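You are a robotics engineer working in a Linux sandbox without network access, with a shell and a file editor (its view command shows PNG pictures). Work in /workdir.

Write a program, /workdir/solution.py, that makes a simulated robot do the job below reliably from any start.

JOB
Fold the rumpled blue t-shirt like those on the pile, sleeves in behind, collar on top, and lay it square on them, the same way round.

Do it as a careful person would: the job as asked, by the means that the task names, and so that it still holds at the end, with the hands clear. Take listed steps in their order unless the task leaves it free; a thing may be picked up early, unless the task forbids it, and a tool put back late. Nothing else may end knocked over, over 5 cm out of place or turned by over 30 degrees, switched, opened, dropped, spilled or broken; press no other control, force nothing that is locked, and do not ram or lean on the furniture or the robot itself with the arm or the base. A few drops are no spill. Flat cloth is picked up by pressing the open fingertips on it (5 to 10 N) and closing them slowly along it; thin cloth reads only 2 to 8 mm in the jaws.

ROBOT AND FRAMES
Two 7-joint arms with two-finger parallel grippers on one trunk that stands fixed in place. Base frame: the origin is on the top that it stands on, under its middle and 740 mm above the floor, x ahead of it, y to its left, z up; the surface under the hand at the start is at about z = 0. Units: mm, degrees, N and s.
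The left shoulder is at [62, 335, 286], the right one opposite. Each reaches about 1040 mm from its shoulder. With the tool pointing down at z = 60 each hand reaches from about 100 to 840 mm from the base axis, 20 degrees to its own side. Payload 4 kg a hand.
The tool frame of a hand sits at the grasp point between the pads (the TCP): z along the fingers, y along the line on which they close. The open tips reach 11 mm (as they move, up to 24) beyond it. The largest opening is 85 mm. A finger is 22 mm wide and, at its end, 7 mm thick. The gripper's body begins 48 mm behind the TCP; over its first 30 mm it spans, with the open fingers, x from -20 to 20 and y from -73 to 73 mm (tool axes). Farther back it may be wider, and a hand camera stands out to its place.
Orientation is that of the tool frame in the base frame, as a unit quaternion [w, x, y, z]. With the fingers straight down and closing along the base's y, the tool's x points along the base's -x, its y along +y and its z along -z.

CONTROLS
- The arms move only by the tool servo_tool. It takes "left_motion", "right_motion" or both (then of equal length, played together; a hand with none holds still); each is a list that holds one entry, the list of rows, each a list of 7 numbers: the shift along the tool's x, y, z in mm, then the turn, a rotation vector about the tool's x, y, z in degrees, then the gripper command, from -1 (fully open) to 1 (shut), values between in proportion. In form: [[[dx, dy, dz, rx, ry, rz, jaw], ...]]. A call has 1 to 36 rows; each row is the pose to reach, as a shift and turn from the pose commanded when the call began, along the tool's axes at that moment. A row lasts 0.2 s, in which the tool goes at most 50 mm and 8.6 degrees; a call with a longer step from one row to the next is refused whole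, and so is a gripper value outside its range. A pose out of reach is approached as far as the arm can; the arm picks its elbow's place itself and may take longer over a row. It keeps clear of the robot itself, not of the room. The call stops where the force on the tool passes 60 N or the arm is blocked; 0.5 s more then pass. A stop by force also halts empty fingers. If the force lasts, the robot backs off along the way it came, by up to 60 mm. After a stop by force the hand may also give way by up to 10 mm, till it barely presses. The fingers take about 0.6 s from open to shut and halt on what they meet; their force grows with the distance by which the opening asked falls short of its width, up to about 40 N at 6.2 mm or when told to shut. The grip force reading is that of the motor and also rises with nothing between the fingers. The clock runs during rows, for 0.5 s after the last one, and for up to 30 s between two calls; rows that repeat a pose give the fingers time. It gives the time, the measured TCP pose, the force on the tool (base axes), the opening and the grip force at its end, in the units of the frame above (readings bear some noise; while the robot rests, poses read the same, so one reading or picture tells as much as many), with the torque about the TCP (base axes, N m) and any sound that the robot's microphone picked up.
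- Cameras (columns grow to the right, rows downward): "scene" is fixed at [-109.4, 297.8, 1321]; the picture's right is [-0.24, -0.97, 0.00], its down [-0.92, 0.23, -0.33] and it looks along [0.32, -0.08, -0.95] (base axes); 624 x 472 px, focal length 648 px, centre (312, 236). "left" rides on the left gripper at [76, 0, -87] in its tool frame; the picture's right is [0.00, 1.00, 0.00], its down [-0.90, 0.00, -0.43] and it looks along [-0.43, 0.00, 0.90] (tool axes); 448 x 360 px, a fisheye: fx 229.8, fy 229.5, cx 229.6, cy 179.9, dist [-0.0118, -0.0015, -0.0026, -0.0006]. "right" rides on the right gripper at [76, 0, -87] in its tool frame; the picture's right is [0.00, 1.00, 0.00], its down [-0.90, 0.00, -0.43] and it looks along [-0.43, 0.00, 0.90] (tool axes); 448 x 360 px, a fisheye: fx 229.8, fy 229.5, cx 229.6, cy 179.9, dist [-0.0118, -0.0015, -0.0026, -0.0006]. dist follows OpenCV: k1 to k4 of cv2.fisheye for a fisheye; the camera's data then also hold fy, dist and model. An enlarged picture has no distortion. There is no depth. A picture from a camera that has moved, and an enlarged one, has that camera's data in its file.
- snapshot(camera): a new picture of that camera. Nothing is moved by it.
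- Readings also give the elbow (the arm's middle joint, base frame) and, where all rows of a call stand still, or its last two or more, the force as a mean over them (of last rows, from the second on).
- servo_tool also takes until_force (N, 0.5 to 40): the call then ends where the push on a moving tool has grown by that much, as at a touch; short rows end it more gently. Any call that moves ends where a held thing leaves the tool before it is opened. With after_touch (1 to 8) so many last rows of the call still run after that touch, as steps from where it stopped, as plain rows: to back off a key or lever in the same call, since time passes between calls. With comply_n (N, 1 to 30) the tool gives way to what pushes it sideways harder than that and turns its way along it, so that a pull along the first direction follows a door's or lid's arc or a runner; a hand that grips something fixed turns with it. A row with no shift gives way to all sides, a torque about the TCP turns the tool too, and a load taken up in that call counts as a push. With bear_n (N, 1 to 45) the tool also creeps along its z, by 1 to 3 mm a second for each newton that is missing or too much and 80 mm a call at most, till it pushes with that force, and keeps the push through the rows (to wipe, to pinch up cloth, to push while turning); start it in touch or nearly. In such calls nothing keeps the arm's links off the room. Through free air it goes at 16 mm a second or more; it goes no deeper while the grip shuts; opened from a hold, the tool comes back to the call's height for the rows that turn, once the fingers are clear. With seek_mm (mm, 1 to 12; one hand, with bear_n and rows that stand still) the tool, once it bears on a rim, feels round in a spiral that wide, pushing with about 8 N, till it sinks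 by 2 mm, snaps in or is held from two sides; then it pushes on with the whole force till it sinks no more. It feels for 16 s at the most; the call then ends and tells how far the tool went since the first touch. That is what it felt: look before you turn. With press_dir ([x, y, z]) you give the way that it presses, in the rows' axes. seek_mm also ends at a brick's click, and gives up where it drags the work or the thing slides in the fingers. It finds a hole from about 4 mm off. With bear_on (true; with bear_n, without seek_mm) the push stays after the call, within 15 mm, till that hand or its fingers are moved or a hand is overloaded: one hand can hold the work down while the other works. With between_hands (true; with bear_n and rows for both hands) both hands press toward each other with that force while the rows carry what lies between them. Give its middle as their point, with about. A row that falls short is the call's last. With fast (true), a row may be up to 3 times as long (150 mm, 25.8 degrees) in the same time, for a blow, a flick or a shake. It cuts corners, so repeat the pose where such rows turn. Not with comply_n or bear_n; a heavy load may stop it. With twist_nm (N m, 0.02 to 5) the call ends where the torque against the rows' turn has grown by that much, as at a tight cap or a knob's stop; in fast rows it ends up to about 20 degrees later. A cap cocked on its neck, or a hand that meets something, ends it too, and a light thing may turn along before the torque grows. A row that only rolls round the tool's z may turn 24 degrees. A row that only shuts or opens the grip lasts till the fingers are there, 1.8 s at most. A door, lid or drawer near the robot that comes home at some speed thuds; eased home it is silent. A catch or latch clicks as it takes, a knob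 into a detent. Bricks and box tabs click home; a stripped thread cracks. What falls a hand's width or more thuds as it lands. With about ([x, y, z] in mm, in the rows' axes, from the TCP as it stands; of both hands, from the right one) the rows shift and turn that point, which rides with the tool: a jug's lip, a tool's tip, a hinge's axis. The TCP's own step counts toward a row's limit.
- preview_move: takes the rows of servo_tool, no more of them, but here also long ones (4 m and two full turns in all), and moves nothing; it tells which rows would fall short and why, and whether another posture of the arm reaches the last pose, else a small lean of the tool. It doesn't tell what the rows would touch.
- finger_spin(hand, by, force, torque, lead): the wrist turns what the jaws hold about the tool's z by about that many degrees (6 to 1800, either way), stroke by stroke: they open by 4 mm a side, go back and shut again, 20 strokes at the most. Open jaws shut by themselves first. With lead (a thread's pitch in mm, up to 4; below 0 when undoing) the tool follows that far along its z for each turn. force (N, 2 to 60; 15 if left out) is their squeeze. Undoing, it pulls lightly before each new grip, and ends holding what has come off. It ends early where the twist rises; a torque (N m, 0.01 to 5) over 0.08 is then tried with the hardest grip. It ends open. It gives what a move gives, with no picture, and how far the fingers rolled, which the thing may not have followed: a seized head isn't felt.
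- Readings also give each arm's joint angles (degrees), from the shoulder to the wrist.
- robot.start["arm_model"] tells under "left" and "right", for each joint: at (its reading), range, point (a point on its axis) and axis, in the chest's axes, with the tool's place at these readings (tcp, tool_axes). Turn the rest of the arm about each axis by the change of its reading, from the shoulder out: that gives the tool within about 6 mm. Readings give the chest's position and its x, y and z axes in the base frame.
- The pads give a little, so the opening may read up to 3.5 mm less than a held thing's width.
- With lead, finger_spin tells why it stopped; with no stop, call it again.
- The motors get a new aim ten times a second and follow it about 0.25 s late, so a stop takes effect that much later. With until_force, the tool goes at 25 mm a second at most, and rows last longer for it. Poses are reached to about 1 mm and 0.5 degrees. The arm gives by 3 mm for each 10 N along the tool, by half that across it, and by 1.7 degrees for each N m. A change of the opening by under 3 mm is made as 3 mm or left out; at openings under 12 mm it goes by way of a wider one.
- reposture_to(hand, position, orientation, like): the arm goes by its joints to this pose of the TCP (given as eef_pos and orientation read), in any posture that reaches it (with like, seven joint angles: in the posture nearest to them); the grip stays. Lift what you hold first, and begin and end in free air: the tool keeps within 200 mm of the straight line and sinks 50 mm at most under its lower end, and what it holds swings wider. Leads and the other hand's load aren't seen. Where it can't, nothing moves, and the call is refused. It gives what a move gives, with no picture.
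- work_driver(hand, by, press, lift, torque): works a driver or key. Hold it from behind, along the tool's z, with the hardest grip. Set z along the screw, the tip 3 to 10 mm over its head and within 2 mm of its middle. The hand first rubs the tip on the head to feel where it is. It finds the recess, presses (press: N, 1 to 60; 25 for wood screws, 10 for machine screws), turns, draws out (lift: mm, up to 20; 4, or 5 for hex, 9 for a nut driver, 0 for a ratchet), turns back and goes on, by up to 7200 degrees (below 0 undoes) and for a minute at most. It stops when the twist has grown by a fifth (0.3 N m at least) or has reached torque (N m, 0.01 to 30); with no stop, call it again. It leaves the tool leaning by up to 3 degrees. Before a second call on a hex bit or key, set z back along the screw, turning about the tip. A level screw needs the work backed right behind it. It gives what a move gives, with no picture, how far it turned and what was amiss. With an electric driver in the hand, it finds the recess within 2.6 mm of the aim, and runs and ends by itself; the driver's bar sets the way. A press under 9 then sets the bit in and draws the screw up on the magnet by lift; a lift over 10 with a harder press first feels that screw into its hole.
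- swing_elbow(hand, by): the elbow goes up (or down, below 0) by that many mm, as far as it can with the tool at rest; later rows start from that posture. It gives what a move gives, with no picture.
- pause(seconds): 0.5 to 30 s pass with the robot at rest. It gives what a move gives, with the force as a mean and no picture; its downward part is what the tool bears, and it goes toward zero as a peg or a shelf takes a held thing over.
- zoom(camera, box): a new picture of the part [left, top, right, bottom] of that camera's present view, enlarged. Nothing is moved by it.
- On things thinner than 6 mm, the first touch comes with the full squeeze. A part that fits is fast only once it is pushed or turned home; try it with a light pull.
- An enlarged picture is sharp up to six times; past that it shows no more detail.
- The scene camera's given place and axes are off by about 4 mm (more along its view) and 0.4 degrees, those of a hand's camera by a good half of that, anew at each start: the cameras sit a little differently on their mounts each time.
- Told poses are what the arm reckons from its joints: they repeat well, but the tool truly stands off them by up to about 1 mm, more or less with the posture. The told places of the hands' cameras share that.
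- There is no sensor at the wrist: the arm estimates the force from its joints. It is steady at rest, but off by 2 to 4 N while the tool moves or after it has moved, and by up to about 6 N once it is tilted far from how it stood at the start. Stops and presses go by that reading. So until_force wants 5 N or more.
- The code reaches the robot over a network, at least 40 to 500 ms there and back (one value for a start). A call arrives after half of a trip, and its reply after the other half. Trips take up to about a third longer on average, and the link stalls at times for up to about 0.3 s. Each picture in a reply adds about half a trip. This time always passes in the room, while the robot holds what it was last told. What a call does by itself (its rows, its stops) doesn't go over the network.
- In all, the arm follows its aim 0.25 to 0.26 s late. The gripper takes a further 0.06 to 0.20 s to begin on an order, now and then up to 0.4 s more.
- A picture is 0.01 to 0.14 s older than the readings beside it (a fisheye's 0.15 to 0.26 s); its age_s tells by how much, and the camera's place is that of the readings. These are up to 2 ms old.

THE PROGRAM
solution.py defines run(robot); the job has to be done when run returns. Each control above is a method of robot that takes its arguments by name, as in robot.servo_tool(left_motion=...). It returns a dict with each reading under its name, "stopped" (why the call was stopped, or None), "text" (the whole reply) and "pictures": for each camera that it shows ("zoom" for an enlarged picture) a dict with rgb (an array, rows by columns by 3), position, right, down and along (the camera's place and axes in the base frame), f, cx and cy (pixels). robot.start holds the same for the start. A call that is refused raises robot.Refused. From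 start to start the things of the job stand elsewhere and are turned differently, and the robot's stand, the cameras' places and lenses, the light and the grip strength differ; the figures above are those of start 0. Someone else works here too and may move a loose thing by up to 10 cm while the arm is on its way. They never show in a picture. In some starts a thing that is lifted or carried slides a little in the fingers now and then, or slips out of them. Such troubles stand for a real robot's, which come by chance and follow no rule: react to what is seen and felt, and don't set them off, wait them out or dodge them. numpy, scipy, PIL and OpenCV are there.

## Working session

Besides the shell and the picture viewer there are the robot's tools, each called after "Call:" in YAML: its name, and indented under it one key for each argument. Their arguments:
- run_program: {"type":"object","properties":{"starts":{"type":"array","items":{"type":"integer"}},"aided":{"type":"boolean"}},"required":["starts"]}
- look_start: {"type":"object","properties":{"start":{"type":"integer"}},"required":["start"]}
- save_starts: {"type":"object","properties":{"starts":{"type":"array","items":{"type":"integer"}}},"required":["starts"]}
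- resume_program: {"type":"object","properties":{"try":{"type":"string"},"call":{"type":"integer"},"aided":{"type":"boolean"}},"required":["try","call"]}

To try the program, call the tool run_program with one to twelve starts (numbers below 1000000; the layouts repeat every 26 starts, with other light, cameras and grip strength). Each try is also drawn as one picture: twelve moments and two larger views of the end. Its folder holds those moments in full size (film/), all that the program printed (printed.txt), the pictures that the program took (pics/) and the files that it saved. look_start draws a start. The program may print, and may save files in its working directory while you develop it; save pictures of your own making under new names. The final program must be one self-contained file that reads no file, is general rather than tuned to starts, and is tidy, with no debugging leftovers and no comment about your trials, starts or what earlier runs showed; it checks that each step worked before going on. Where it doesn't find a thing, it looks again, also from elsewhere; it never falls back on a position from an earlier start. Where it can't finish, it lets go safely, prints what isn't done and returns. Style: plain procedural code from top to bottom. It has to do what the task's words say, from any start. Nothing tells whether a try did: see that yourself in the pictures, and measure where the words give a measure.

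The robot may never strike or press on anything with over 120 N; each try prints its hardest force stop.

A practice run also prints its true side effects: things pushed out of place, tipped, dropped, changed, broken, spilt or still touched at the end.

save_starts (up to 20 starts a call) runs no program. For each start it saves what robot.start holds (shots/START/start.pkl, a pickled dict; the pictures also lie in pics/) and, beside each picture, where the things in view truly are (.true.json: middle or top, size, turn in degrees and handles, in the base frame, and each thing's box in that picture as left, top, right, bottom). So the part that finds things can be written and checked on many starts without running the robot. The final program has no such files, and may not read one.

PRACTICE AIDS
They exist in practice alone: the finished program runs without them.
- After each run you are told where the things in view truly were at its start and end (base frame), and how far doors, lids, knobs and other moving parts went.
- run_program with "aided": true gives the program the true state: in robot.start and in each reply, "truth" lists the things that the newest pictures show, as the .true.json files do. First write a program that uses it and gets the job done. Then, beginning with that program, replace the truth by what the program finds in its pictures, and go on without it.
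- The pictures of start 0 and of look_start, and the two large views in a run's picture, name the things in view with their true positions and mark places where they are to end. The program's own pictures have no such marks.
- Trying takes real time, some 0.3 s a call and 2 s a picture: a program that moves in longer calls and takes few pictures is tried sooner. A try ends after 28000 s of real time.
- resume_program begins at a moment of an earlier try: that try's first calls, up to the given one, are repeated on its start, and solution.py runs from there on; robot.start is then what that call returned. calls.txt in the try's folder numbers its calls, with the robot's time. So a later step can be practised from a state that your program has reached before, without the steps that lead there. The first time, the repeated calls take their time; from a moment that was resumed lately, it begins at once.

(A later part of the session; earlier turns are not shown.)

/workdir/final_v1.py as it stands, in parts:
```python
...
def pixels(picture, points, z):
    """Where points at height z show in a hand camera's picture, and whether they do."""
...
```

```bash
cd /workdir; cat /tmp/meas.py; ls runs | grep 023; diff solution.py final_v2.py; ls runs/023_start121; ls runs/023_start121/film | head -30
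```

```text
import sys, glob, json, cv2, numpy as np
sys.path[:0] = ['/workdir', '/workdir/tools']
import final_v1 as S
piles = {105:(498,-450,-28),106:(383,169,104),107:(-206,-155,-143),108:(377,154,95),109:(152,-617,-90),110:(441,-369,-33),111:(493,-412,-56),112:(462,-513,-43),113:(-276,-213,-129),114:(379,175,98),115:(472,-411,-55)}
def load(p):
    d = json.load(open(p[:-4]+'.json')); d = {k:(np.array(v) if isinstance(v,list) and k!='dist' else v) for k,v in d.items()}
    d['rgb'] = cv2.imread(p); return d
def rect(pic, c, d, z, sc=1.0):
    a = np.arange(230,-230,-1/sc); b = np.arange(190,-190,-1/sc)
    P = c + d*(a[:,None] + 1j*b[None,:])
    col,row,seen = S.pixels(pic,P,z)
    im = cv2.remap(pic['rgb'],col,row,cv2.INTER_CUBIC)
    return im, seen
ims=[]
for s,(x,y,t) in piles.items():
    ps = sorted(glob.glob(f'/workdir/runs/021_start{s}/pics/*.png'))
    c, d = complex(x,y), np.exp(1j*np.radians(t+90))
    im, seen = rect(load(ps[-1]), c, d, 56)
    def box(l,w,col):
        cv2.rectangle(im,(int(190-w),int(230-l)),(int(190+w),int(230+l)),col,1)
    box(186,143,(0,255,0)); box(186+25,143+25,(0,0,255)); box(186-25,143-25,(0,0,255))
    cv2.putText(im,str(s),(3,16),cv2.FONT_HERSHEY_SIMPLEX,0.6,(0,0,0),2)
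    ims.append(im)
ps = sorted(glob.glob(f'/workdir/runs/021_start104/pics/*.png'))
im,_ = rect(load(ps[-1]), -219-219j, np.exp(1j*np.radians(-141+90)), 39)
def box(l,w,col): cv2.rectangle(im,(int(190-w),int(230-l)),(int(190+w),int(230+l)),col,1)
box(186,143,(0,255,0)); cv2.putText(im,'104 pile',(3,16),cv2.FONT_HERSHEY_SIMPLEX,0.6,(0,0,0),2); ims.append(im)
for k in range(2):
    part=ims[6*k:6*k+6]
    cv2.imwrite(f'/tmp/m{k}.png',cv2.resize(np.vstack([np.hstack(part[i:i+3]) for i in range(0,6,3)]),None,fx=1.25,fy=1.25,interpolation=cv2.INTER_CUBIC))
023_start116
023_start117
023_start118
023_start119
023_start120
023_start121
023_start122
023_start123
023_start124
023_start125
023_start126
023_start130
65c65
< ROBOT_TIME, COMPUTER_TIME = 1800, 8000
---
> ROBOT_TIME, COMPUTER_TIME = 1800, 16000
1536c1536
<     if not chest or creases(view, chest) > 95 + 75 * time_used() ** 2:
---
>     if not chest or creases(view, chest) > 95 + 300 * time_used() ** 2:
calls.txt
film
film.png
pics
printed.txt
solution.py
00_0s.png
01_22s.png
02_42s.png
03_67s.png
04_87s.png
05_109s.png
06_133s.png
07_161s.png
08_192s.png
09_234s.png
10_278s.png
11_316s.png
```

```bash
cd /workdir; cat > /tmp/meas23.py <<'E'
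import sys, glob, json, cv2, numpy as np
sys.path[:0] = ['/workdir', '/workdir/tools']
import final_v1 as S
piles = {116:(506,-375,-50),117:(506,-367,-51),118:(-213,-174,-125),119:(244,-606,-86),120:(502,-415,-45),121:(370,181,101),122:(467,-438,-28),123:(499,-375,-57),124:None,125:(-189,162,-231),126:(461,-388,-28),130:(-219,-219,-141)}
def load(p):
    d = json.load(open(p[:-4]+'.json')); d = {k:(np.array(v) if isinstance(v,list) and k!='dist' else v) for k,v in d.items()}
    d['rgb'] = cv2.imread(p); return d
def rect(pic, c, d, z, sc=1.0):
    a = np.arange(230,-230,-1/sc); b = np.arange(190,-190,-1/sc)
    P = c + d*(a[:,None] + 1j*b[None,:])
    col,row,seen = S.pixels(pic,P,z)
    im = cv2.remap(pic['rgb'],col,row,cv2.INTER_CUBIC)
    return im, seen
ims=[]
for s,v in piles.items():
    ps = sorted(glob.glob(f'/workdir/runs/023_start{s}/pics/*.png'))
    print(s, ps[-3:])
    if v is None:
        im = cv2.resize(cv2.imread(ps[-1]),(380,460)); ims.append(im); continue
    x,y,t=v
    c, d = complex(x,y), np.exp(1j*np.radians(t+90))
    im, seen = rect(load(ps[-1]), c, d, 56)
    def box(l,w,col):
        cv2.rectangle(im,(int(190-w),int(230-l)),(int(190+w),int(230+l)),col,1)
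    box(186,143,(0,255,0)); box(186+25,143+25,(0,0,255)); box(186-25,143-25,(0,0,255))
    cv2.putText(im,str(s),(3,16),cv2.FONT_HERSHEY_SIMPLEX,0.6,(0,0,0),2)
    ims.append(im)
for k in range(2):
    part=ims[6*k:6*k+6]
    cv2.imwrite(f'/tmp/n{k}.png',cv2.resize(np.vstack([np.hstack(part[i:i+3]) for i in range(0,6,3)]),None,fx=1.25,fy=1.25,interpolation=cv2.INTER_CUBIC))
E
python3 /tmp/meas23.py
```

```text
116 ['/workdir/runs/023_start116/pics/157_right.png', '/workdir/runs/023_start116/pics/162_right.png', '/workdir/runs/023_start116/pics/172_right.png']
117 ['/workdir/runs/023_start117/pics/253_right.png', '/workdir/runs/023_start117/pics/256_right.png', '/workdir/runs/023_start117/pics/266_right.png']
118 ['/workdir/runs/023_start118/pics/105_right.png', '/workdir/runs/023_start118/pics/108_right.png', '/workdir/runs/023_start118/pics/122_right.png']
119 ['/workdir/runs/023_start119/pics/076_left.png', '/workdir/runs/023_start119/pics/080_right.png', '/workdir/runs/023_start119/pics/094_right.png']
120 ['/workdir/runs/023_start120/pics/232_left.png', '/workdir/runs/023_start120/pics/236_right.png', '/workdir/runs/023_start120/pics/247_right.png']
121 ['/workdir/runs/023_start121/pics/129_right.png', '/workdir/runs/023_start121/pics/132_left.png', '/workdir/runs/023_start121/pics/148_left.png']
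122 ['/workdir/runs/023_start122/pics/119_left.png', '/workdir/runs/023_start122/pics/123_right.png', '/workdir/runs/023_start122/pics/134_right.png']
123 ['/workdir/runs/023_start123/pics/192_right.png', '/workdir/runs/023_start123/pics/195_right.png', '/workdir/runs/023_start123/pics/205_right.png']
124 ['/workdir/runs/023_start124/pics/285_left.png', '/workdir/runs/023_start124/pics/294_left.png', '/workdir/runs/023_start124/pics/296_right.png']
125 ['/workdir/runs/023_start125/pics/132_right.png', '/workdir/runs/023_start125/pics/135_left.png', '/workdir/runs/023_start125/pics/150_left.png']
126 ['/workdir/runs/023_start126/pics/127_right.png', '/workdir/runs/023_start126/pics/130_right.png', '/workdir/runs/023_start126/pics/141_right.png']
130 ['/workdir/runs/023_start130/pics/137_right.png', '/workdir/runs/023_start130/pics/140_right.png', '/workdir/runs/023_start130/pics/156_right.png']
```

View /tmp/n0.png

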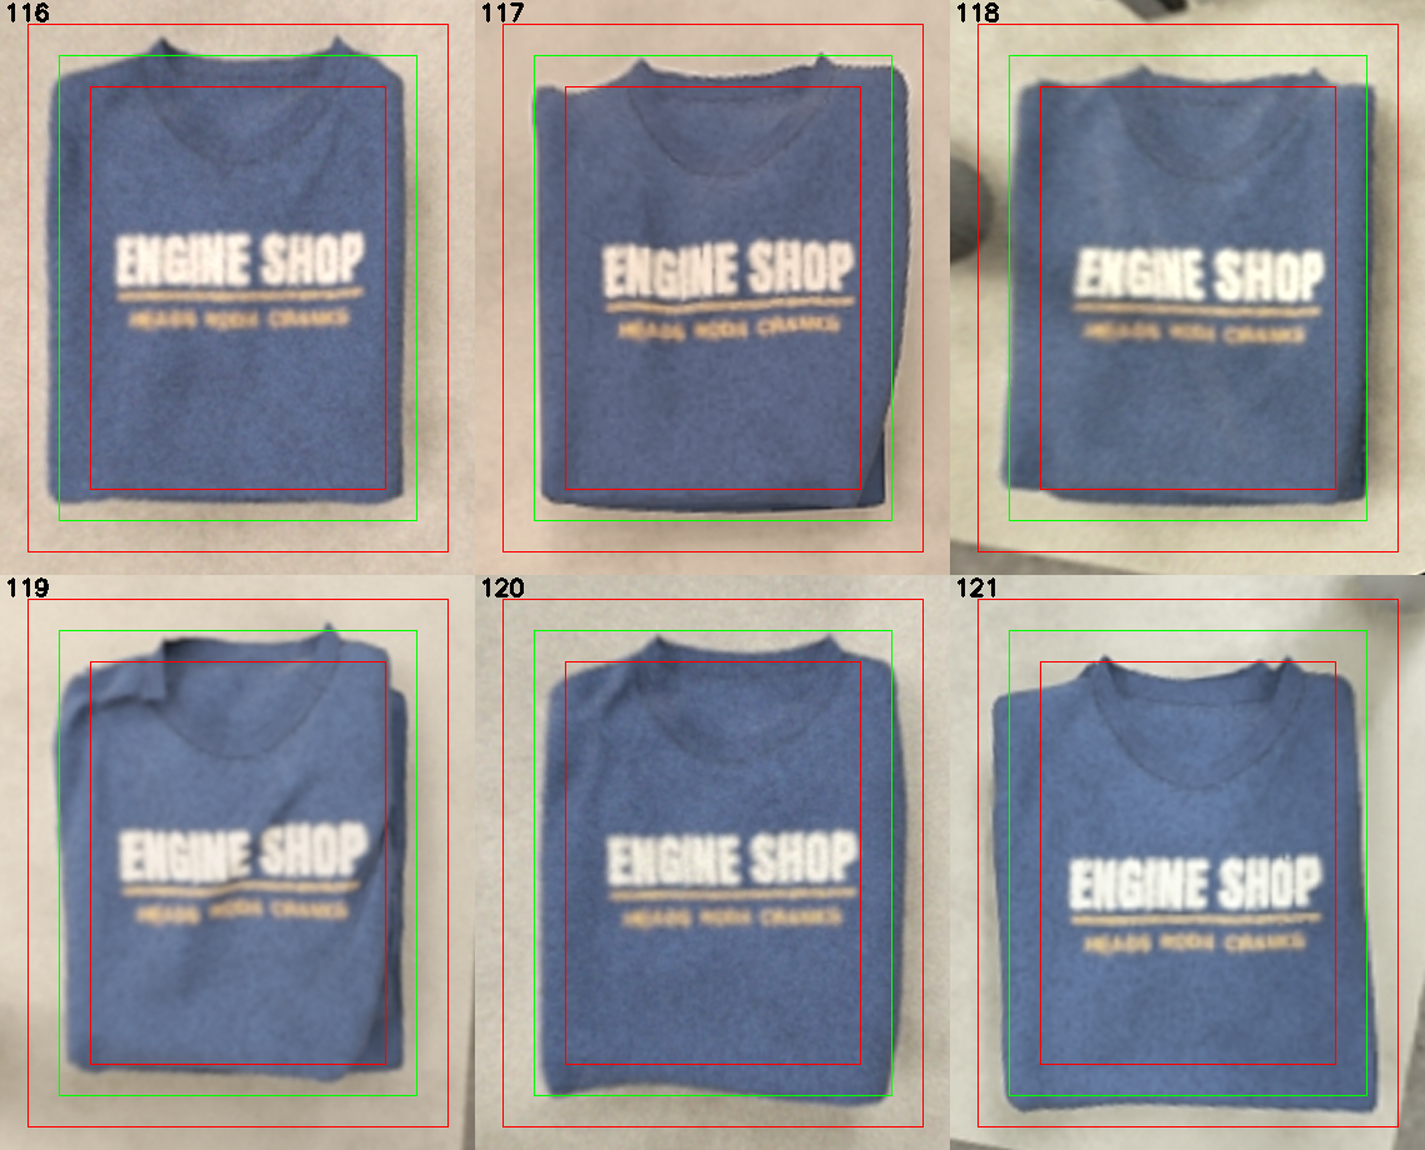

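View /tmp/n1.png

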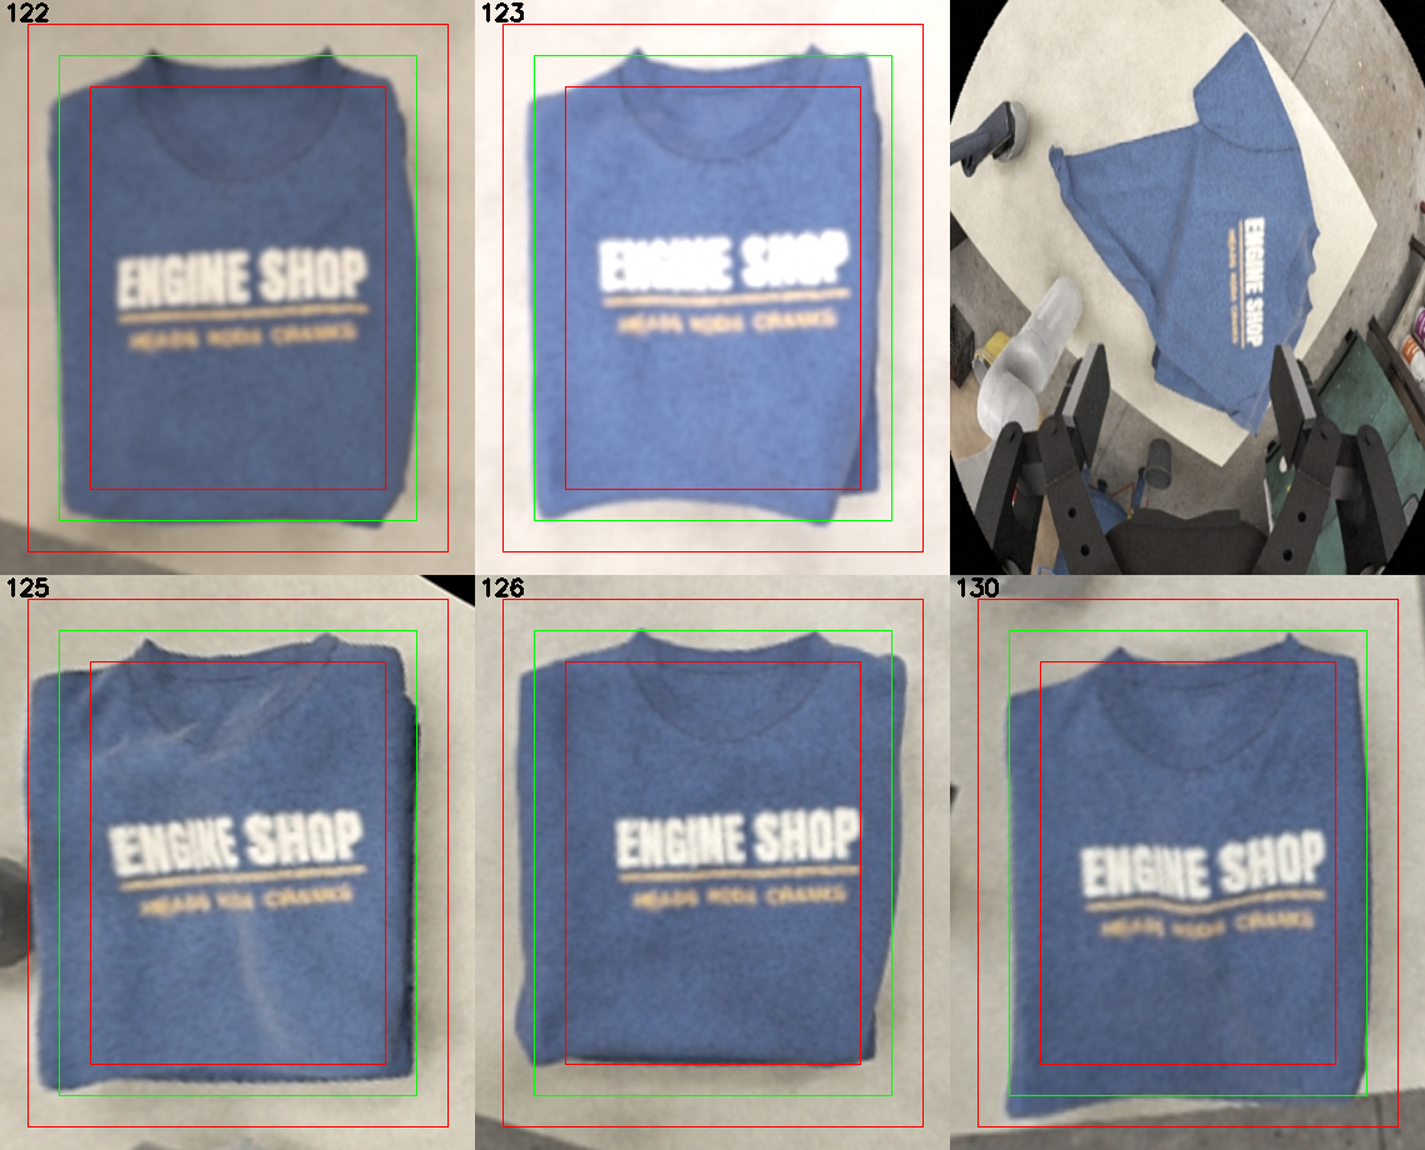

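View /workdir/runs/023_start121/film.png

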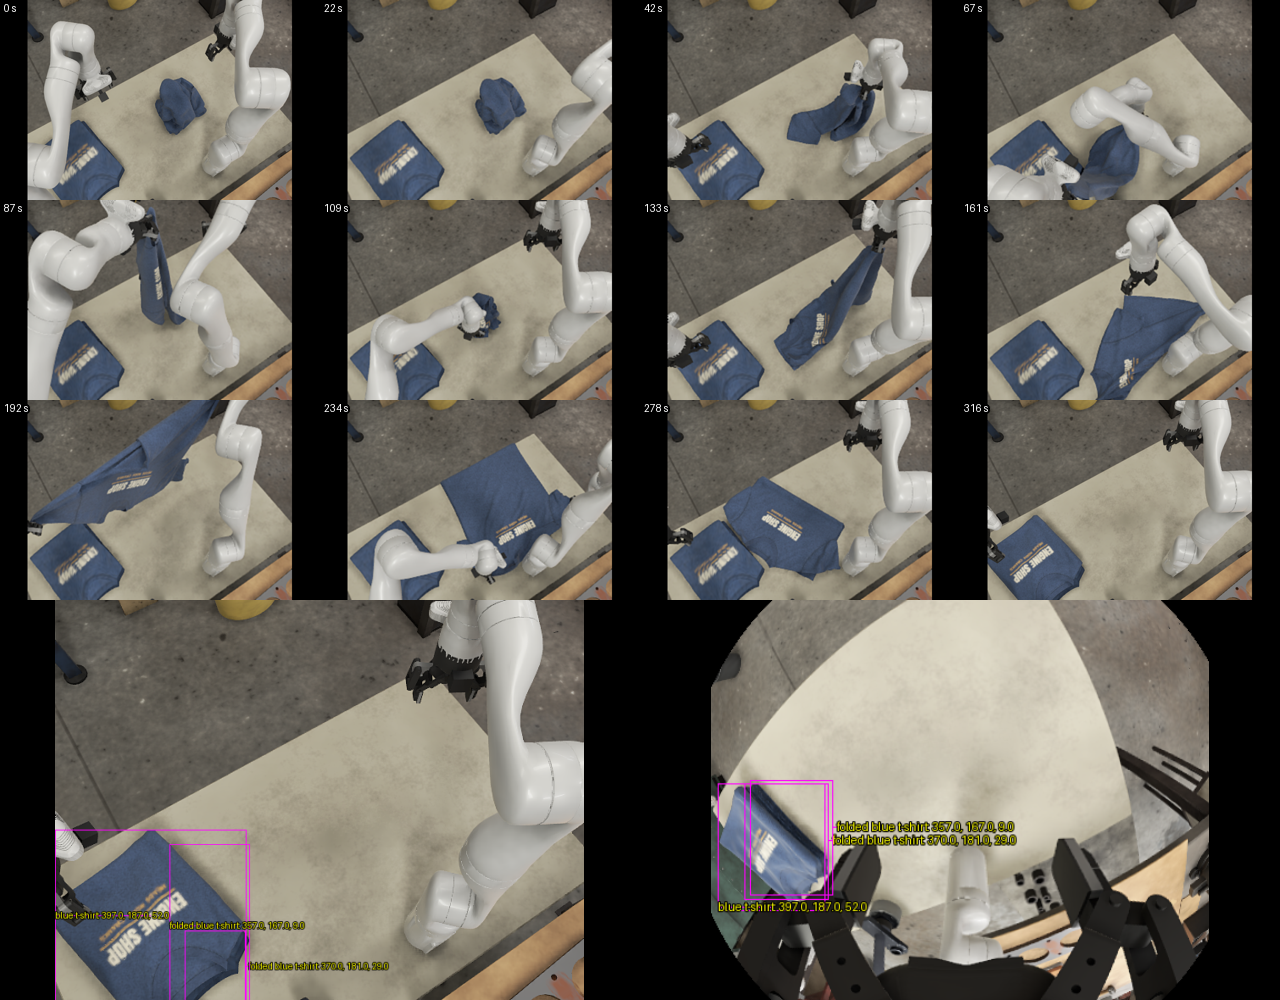

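View /workdir/runs/023_start125/film.png

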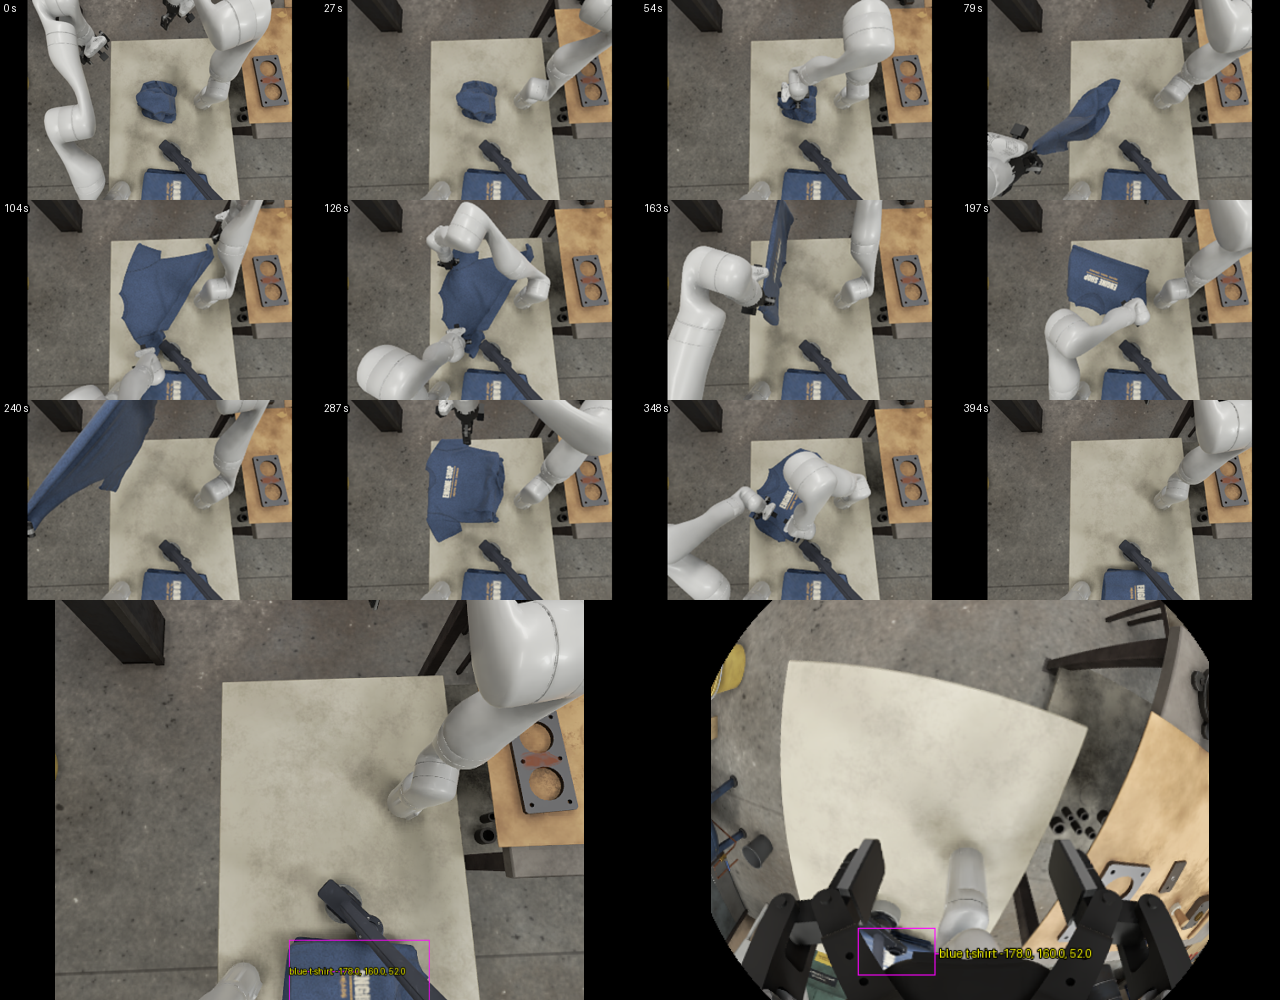

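View /workdir/runs/023_start119/film.png

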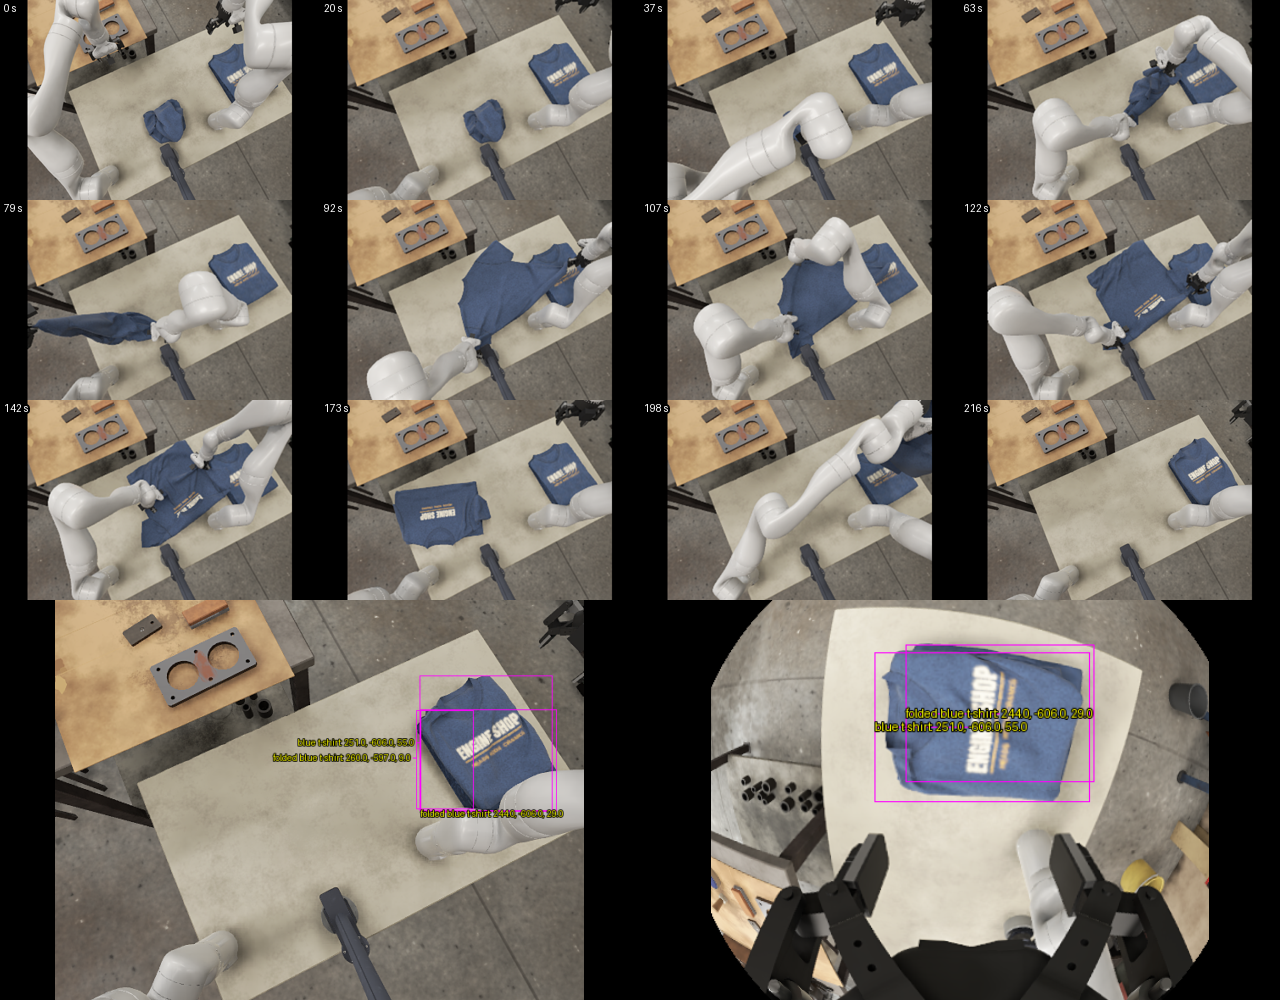

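View /workdir/runs/023_start122/film.png

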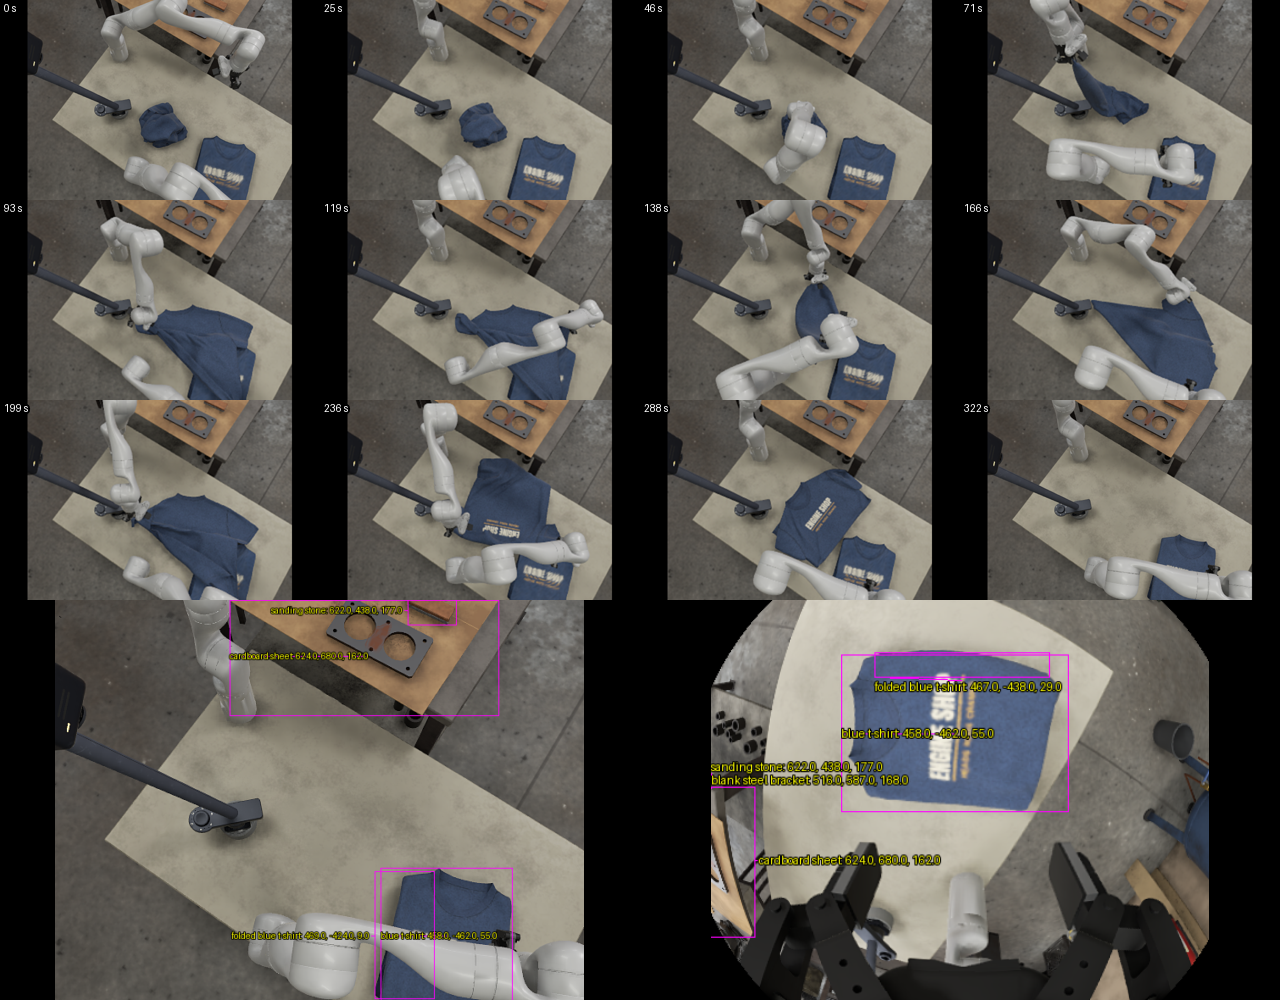

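```bash
cd /workdir; for s in 118 119 120 121 122 123 124 125 126 130; do echo "== $s"; tail -n 14 runs/023_start$s/printed.txt | cut -c1-260; done
```

```text
== 118
The shirt lies folded on the pile.
== 119
The shirt lies folded on the pile.
== 120
The shirt doesn't lie neatly; folding it again.
The shirt lies folded on the pile.
== 121
Starting again: an arm has fallen short
Stopped while putting the shirt down: an arm has fallen short
The shirt lies folded on the pile.
== 122
The shirt lies folded on the pile.
== 123
The shirt doesn't lie neatly; folding it again.
The shirt lies folded on the pile.
== 124
The shirt doesn't lie neatly; folding it again.
Not done: the shirt isn't folded; it lies on the table.
== 125
The shirt lies folded on the pile.
== 126
Starting again: an arm has fallen short
The fingers have missed the cloth; looking again.
The shirt lies folded on the pile.
== 130
The shirt lies folded on the pile.
```

```bash
cd /workdir; cat > /tmp/edge23.py <<'E'
import sys, glob, json, cv2, numpy as np
sys.path[:0] = ['/workdir', '/workdir/tools']
import final_v1 as S
piles = {118:(-213,-174,-125),119:(244,-606,-86),120:(502,-415,-45),121:(370,181,101),122:(467,-438,-28),123:(499,-375,-57),125:(-189,162,-231),126:(461,-388,-28),130:(-219,-219,-141)}
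def load(p):
    d = json.load(open(p[:-4]+'.json')); d = {k:(np.array(v) if isinstance(v,list) and k!='dist' else v) for k,v in d.items()}
    d['rgb'] = cv2.imread(p); return d
def rect(pic, c, d, z):
    a = np.arange(240,-240,-1.); b = np.arange(200,-200,-1.)
    P = c + d*(a[:,None] + 1j*b[None,:])
    col,row,seen = S.pixels(pic,P,z)
    return cv2.remap(pic['rgb'],col,row,cv2.INTER_CUBIC), seen
def mask(im):
    f = cv2.GaussianBlur(im,(0,0),1).astype(float)
    m = ((f[...,0]-f[...,2])/(f.sum(2)+1) > 0.05).astype(np.uint8)
    m = cv2.morphologyEx(m,cv2.MORPH_OPEN,np.ones((5,5),np.uint8))
    cs,_ = cv2.findContours(m,cv2.RETR_EXTERNAL,cv2.CHAIN_APPROX_NONE)
    if not cs: return None, None
    c = max(cs,key=cv2.contourArea); o = np.zeros_like(m); cv2.drawContours(o,[c],-1,1,-1)
    return o, c
def edges(m):
    rows = np.arange(130,370); cols = np.arange(100,300)
    L = np.array([np.argmax(m[r]) for r in rows]); R = np.array([399-np.argmax(m[r][::-1]) for r in rows])
    T = np.array([np.argmax(m[:,c]) for c in cols]); B = np.array([479-np.argmax(m[::-1,c]) for c in cols])
    return L,R,T,B
tiles=[]
for s,(x,y,t) in piles.items():
    ps = sorted(glob.glob(f'/workdir/runs/023_start{s}/pics/*.png'))
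    c, d = complex(x,y), np.exp(1j*np.radians(t+90))
    end,_ = rect(load(ps[-1]), c, d, 54); me, ce = mask(end)
    best=None
    for p in ps[:-1]:
        if 'zoom' in p: continue
        pic = load(p)
        off = abs(complex(*pic['position'][:2])-c)/max(pic['position'][2],1)
        if off>0.7: continue
        im,seen = rect(pic,c,d,36)
        if seen[40:-40,40:-40].mean()<0.999: continue
        m,cc = mask(im)
        if m is None: continue
        area = m.sum(); hull=cv2.contourArea(cv2.convexHull(cc))
        if not (88000<area<118000) or area/hull<0.95: continue
        if best is None or off<best[0]: best=(off,p,im,m,cc)
    if best is None:
        print(s,'no bare pile view'); continue
    off,p,im,m,cc = best
    e0,e1 = edges(m),edges(me)
    print(s,p.split('/')[-1],'of',ps[-1].split('/')[-1],'off %.2f'%off,' '.join('%s %+d (%+d..%+d)'%(n,np.median(b-a),(b-a).min(),(b-a).max()) for n,a,b in zip('LRTB',e0,e1)))
    cv2.drawContours(end,[cc],-1,(0,255,0),1); cv2.putText(end,str(s),(3,16),cv2.FONT_HERSHEY_SIMPLEX,0.6,(0,0,0),2)
    tiles.append(np.hstack([cv2.resize(im,None,fx=.5,fy=1,interpolation=cv2.INTER_AREA),end]))
while len(tiles)%3: tiles.append(np.zeros_like(tiles[0]))
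cv2.imwrite('/tmp/e.png',np.vstack([np.hstack(tiles[i:i+3]) for i in range(0,len(tiles),3)]))
E
timeout 200 python3 /tmp/edge23.py
```

```text
Traceback (most recent call last):
  File "/tmp/edge23.py", line 37, in <module>
    im,seen = rect(pic,c,d,36)
              ~~~~^^^^^^^^^^^^
  File "/tmp/edge23.py", line 11, in rect
    col,row,seen = S.pixels(pic,P,z)
                   ~~~~~~~~^^^^^^^^^
  File "/workdir/final_v1.py", line 514, in pixels
    flat *= angle * np.polyval([*picture["dist"][::-1], 1], angle ** 2) / (abs(flat) + 1e-9)
                                 ~~~~~~~^^^^^^^^
KeyError: 'dist'
```

View /tmp/e.png

```text
The path /tmp/e.png does not exist. Please provide a valid path.
```

```bash
cd /workdir; sed -i "s/if 'zoom' in p: continue/if 'zoom' in p or 'scene' in p: continue/" /tmp/edge23.py; timeout 200 python3 /tmp/edge23.py
```

```text
118 no bare pile view
119 080_right.png of 094_right.png off 0.16 L -9 (-13..-1) R -3 (-4..-2) T -13 (-21..+8) B -5 (-7..+3)
120 236_right.png of 247_right.png off 0.15 L -8 (-11..+0) R +13 (+7..+14) T -13 (-27..-1) B +1 (-5..+14)
121 016_left.png of 148_left.png off 0.16 L -16 (-19..-11) R +2 (-4..+12) T -1 (-10..+7) B +8 (+5..+13)
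122 018_right.png of 134_right.png off 0.17 L -11 (-13..-6) R +7 (-3..+10) T -15 (-16..-12) B +13 (+10..+18)
123 125_right.png of 205_right.png off 0.12 L +11 (+8..+15) R -16 (-20..-2) T +12 (+5..+22) B -4 (-6..+18)
125 135_left.png of 150_left.png off 0.50 L -26 (-30..-22) R +5 (+4..+6) T -11 (-22..+0) B -6 (-7..-5)
126 no bare pile view
130 140_right.png of 156_right.png off 0.34 L -9 (-14..-6) R +7 (+3..+9) T -13 (-30..-6) B -1 (-6..+7)
```

View /tmp/e.png

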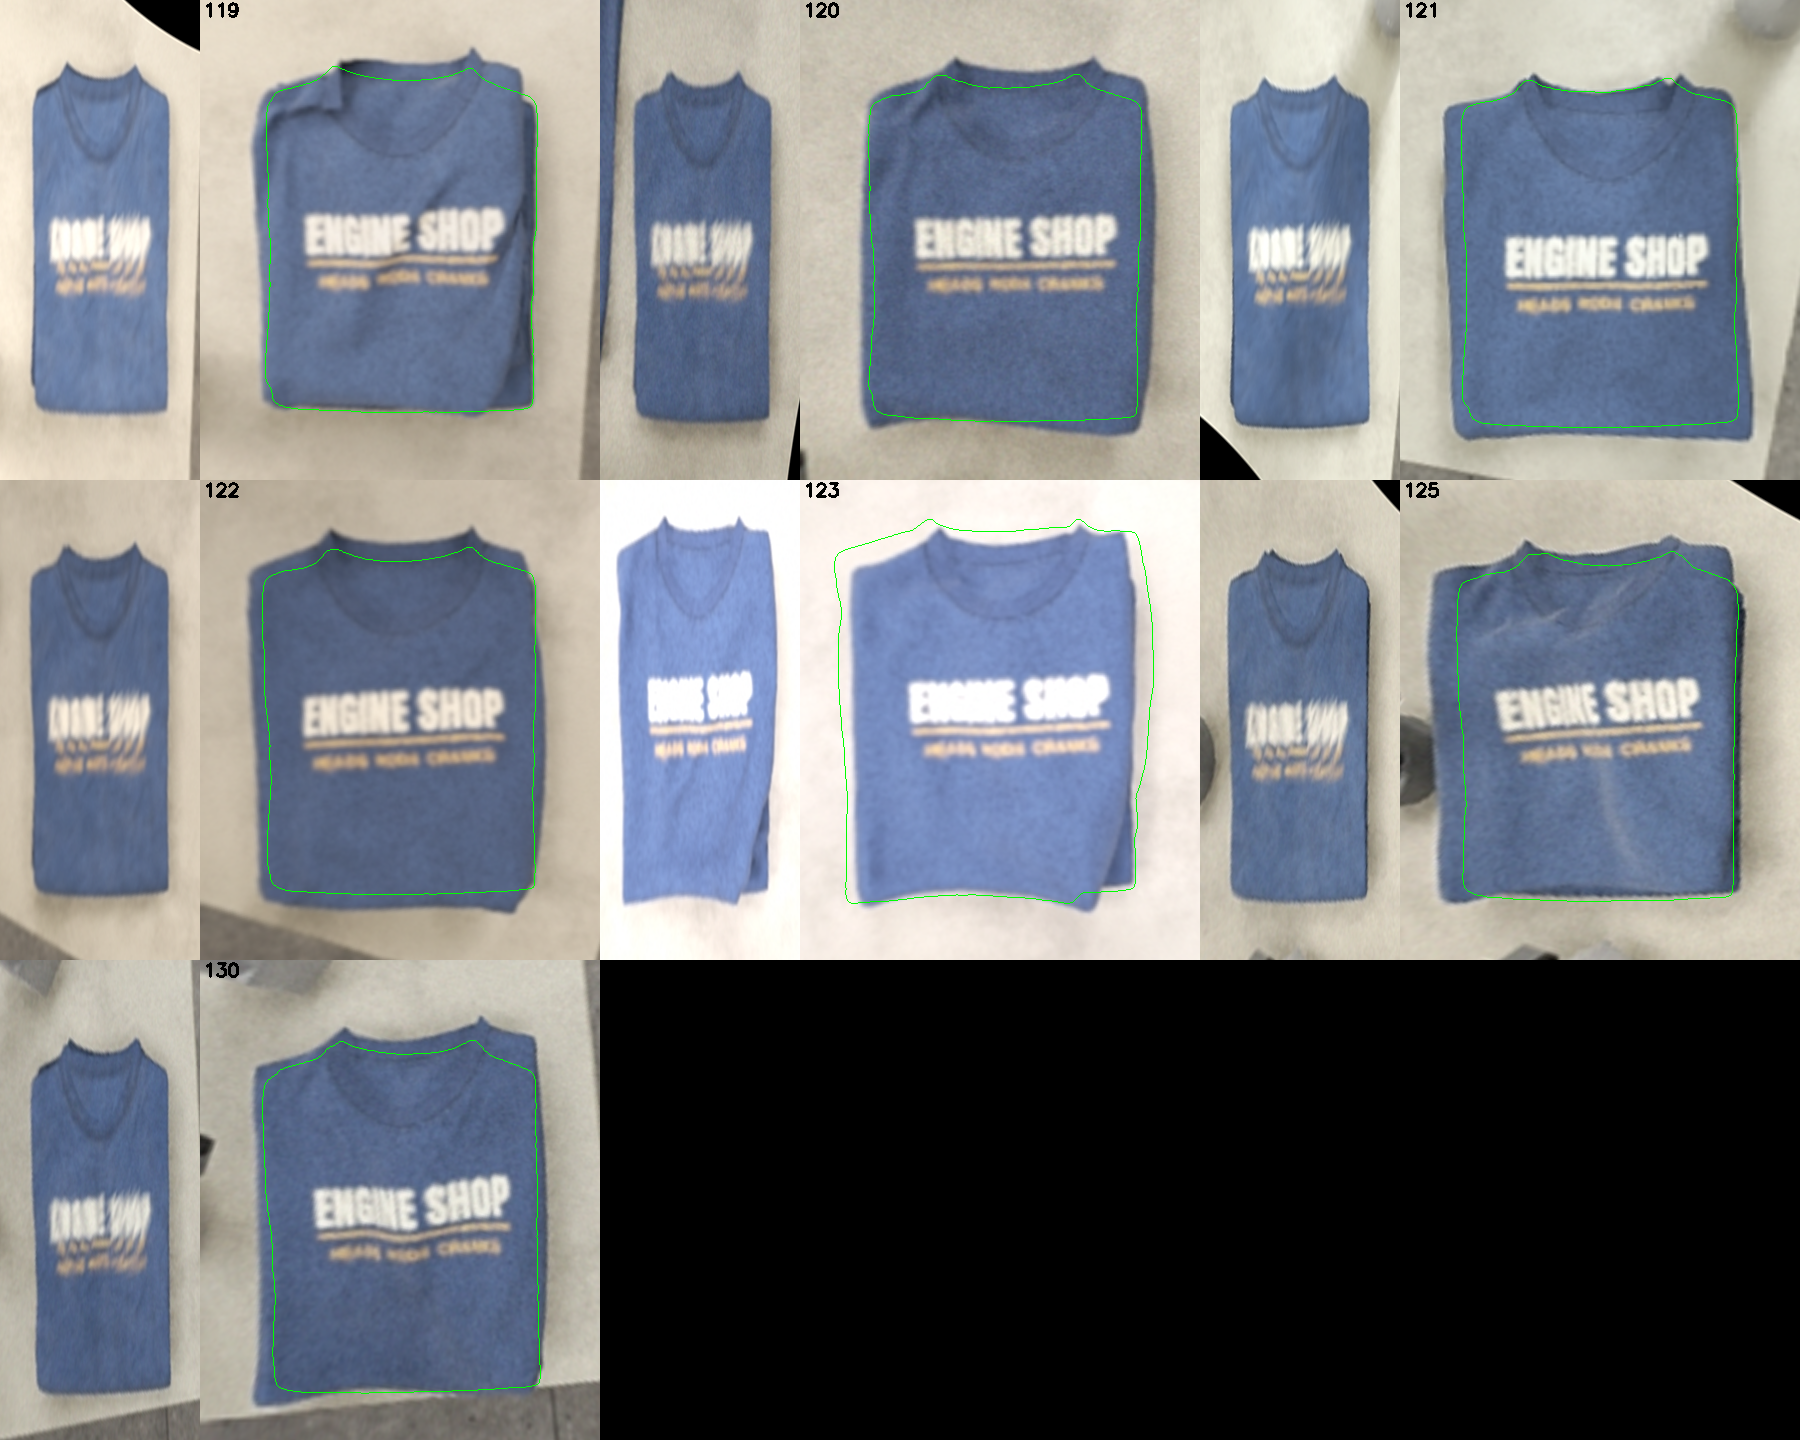

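```bash
cd /workdir; sed -e "s/^piles = .*/piles = {118:(-213,-174,-125),123:(499,-375,-57),126:(461,-388,-28)}/" -e "s/for p in ps\[:-1\]:/for p in [q for q in ps[:-1] if int(q.split('\/')[-1][:3]) < (100 if s==123 else 999)]:/" -e "s/> 0.05)/> (0.03 if s==118 else 0.05))/" -e "s/(88000<area<118000)/(78000<area<118000)/" -e "s/off>0.7/off>1.0/" -e "s/area\/hull<0.95/area\/hull<0.93/" -e "s#/tmp/e.png#/tmp/e2.png#" /tmp/edge23.py > /tmp/edge23b.py; timeout 200 python3 /tmp/edge23b.py
cp final_v2.py solution.py; python3 -m py_compile solution.py && python3 -c "import solution; print(callable(solution.run))"; diff solution.py runs/023_start119/solution.py; grep -nE "open\(|np\.load|pickle|imread|imwrite|truth|start [0-9]|trial" solution.py; wc -l solution.py
```

```text
118 no bare pile view
123 021_right.png of 205_right.png off 0.17 L -8 (-12..-6) R -1 (-2..+1) T -11 (-27..-3) B +0 (-4..+20)
126 018_right.png of 141_right.png off 0.25 L -31 (-43..-19) R +7 (-22..+17) T -12 (-25..-1) B -10 (-15..-1)
True
65c65
< ROBOT_TIME, COMPUTER_TIME = 1800, 16000
---
> ROBOT_TIME, COMPUTER_TIME = 1800, 8000
1536c1536
<     if not chest or creases(view, chest) > 95 + 300 * time_used() ** 2:
---
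>     if not chest or creases(view, chest) > 95 + 75 * time_used() ** 2:
1606 solution.py
```

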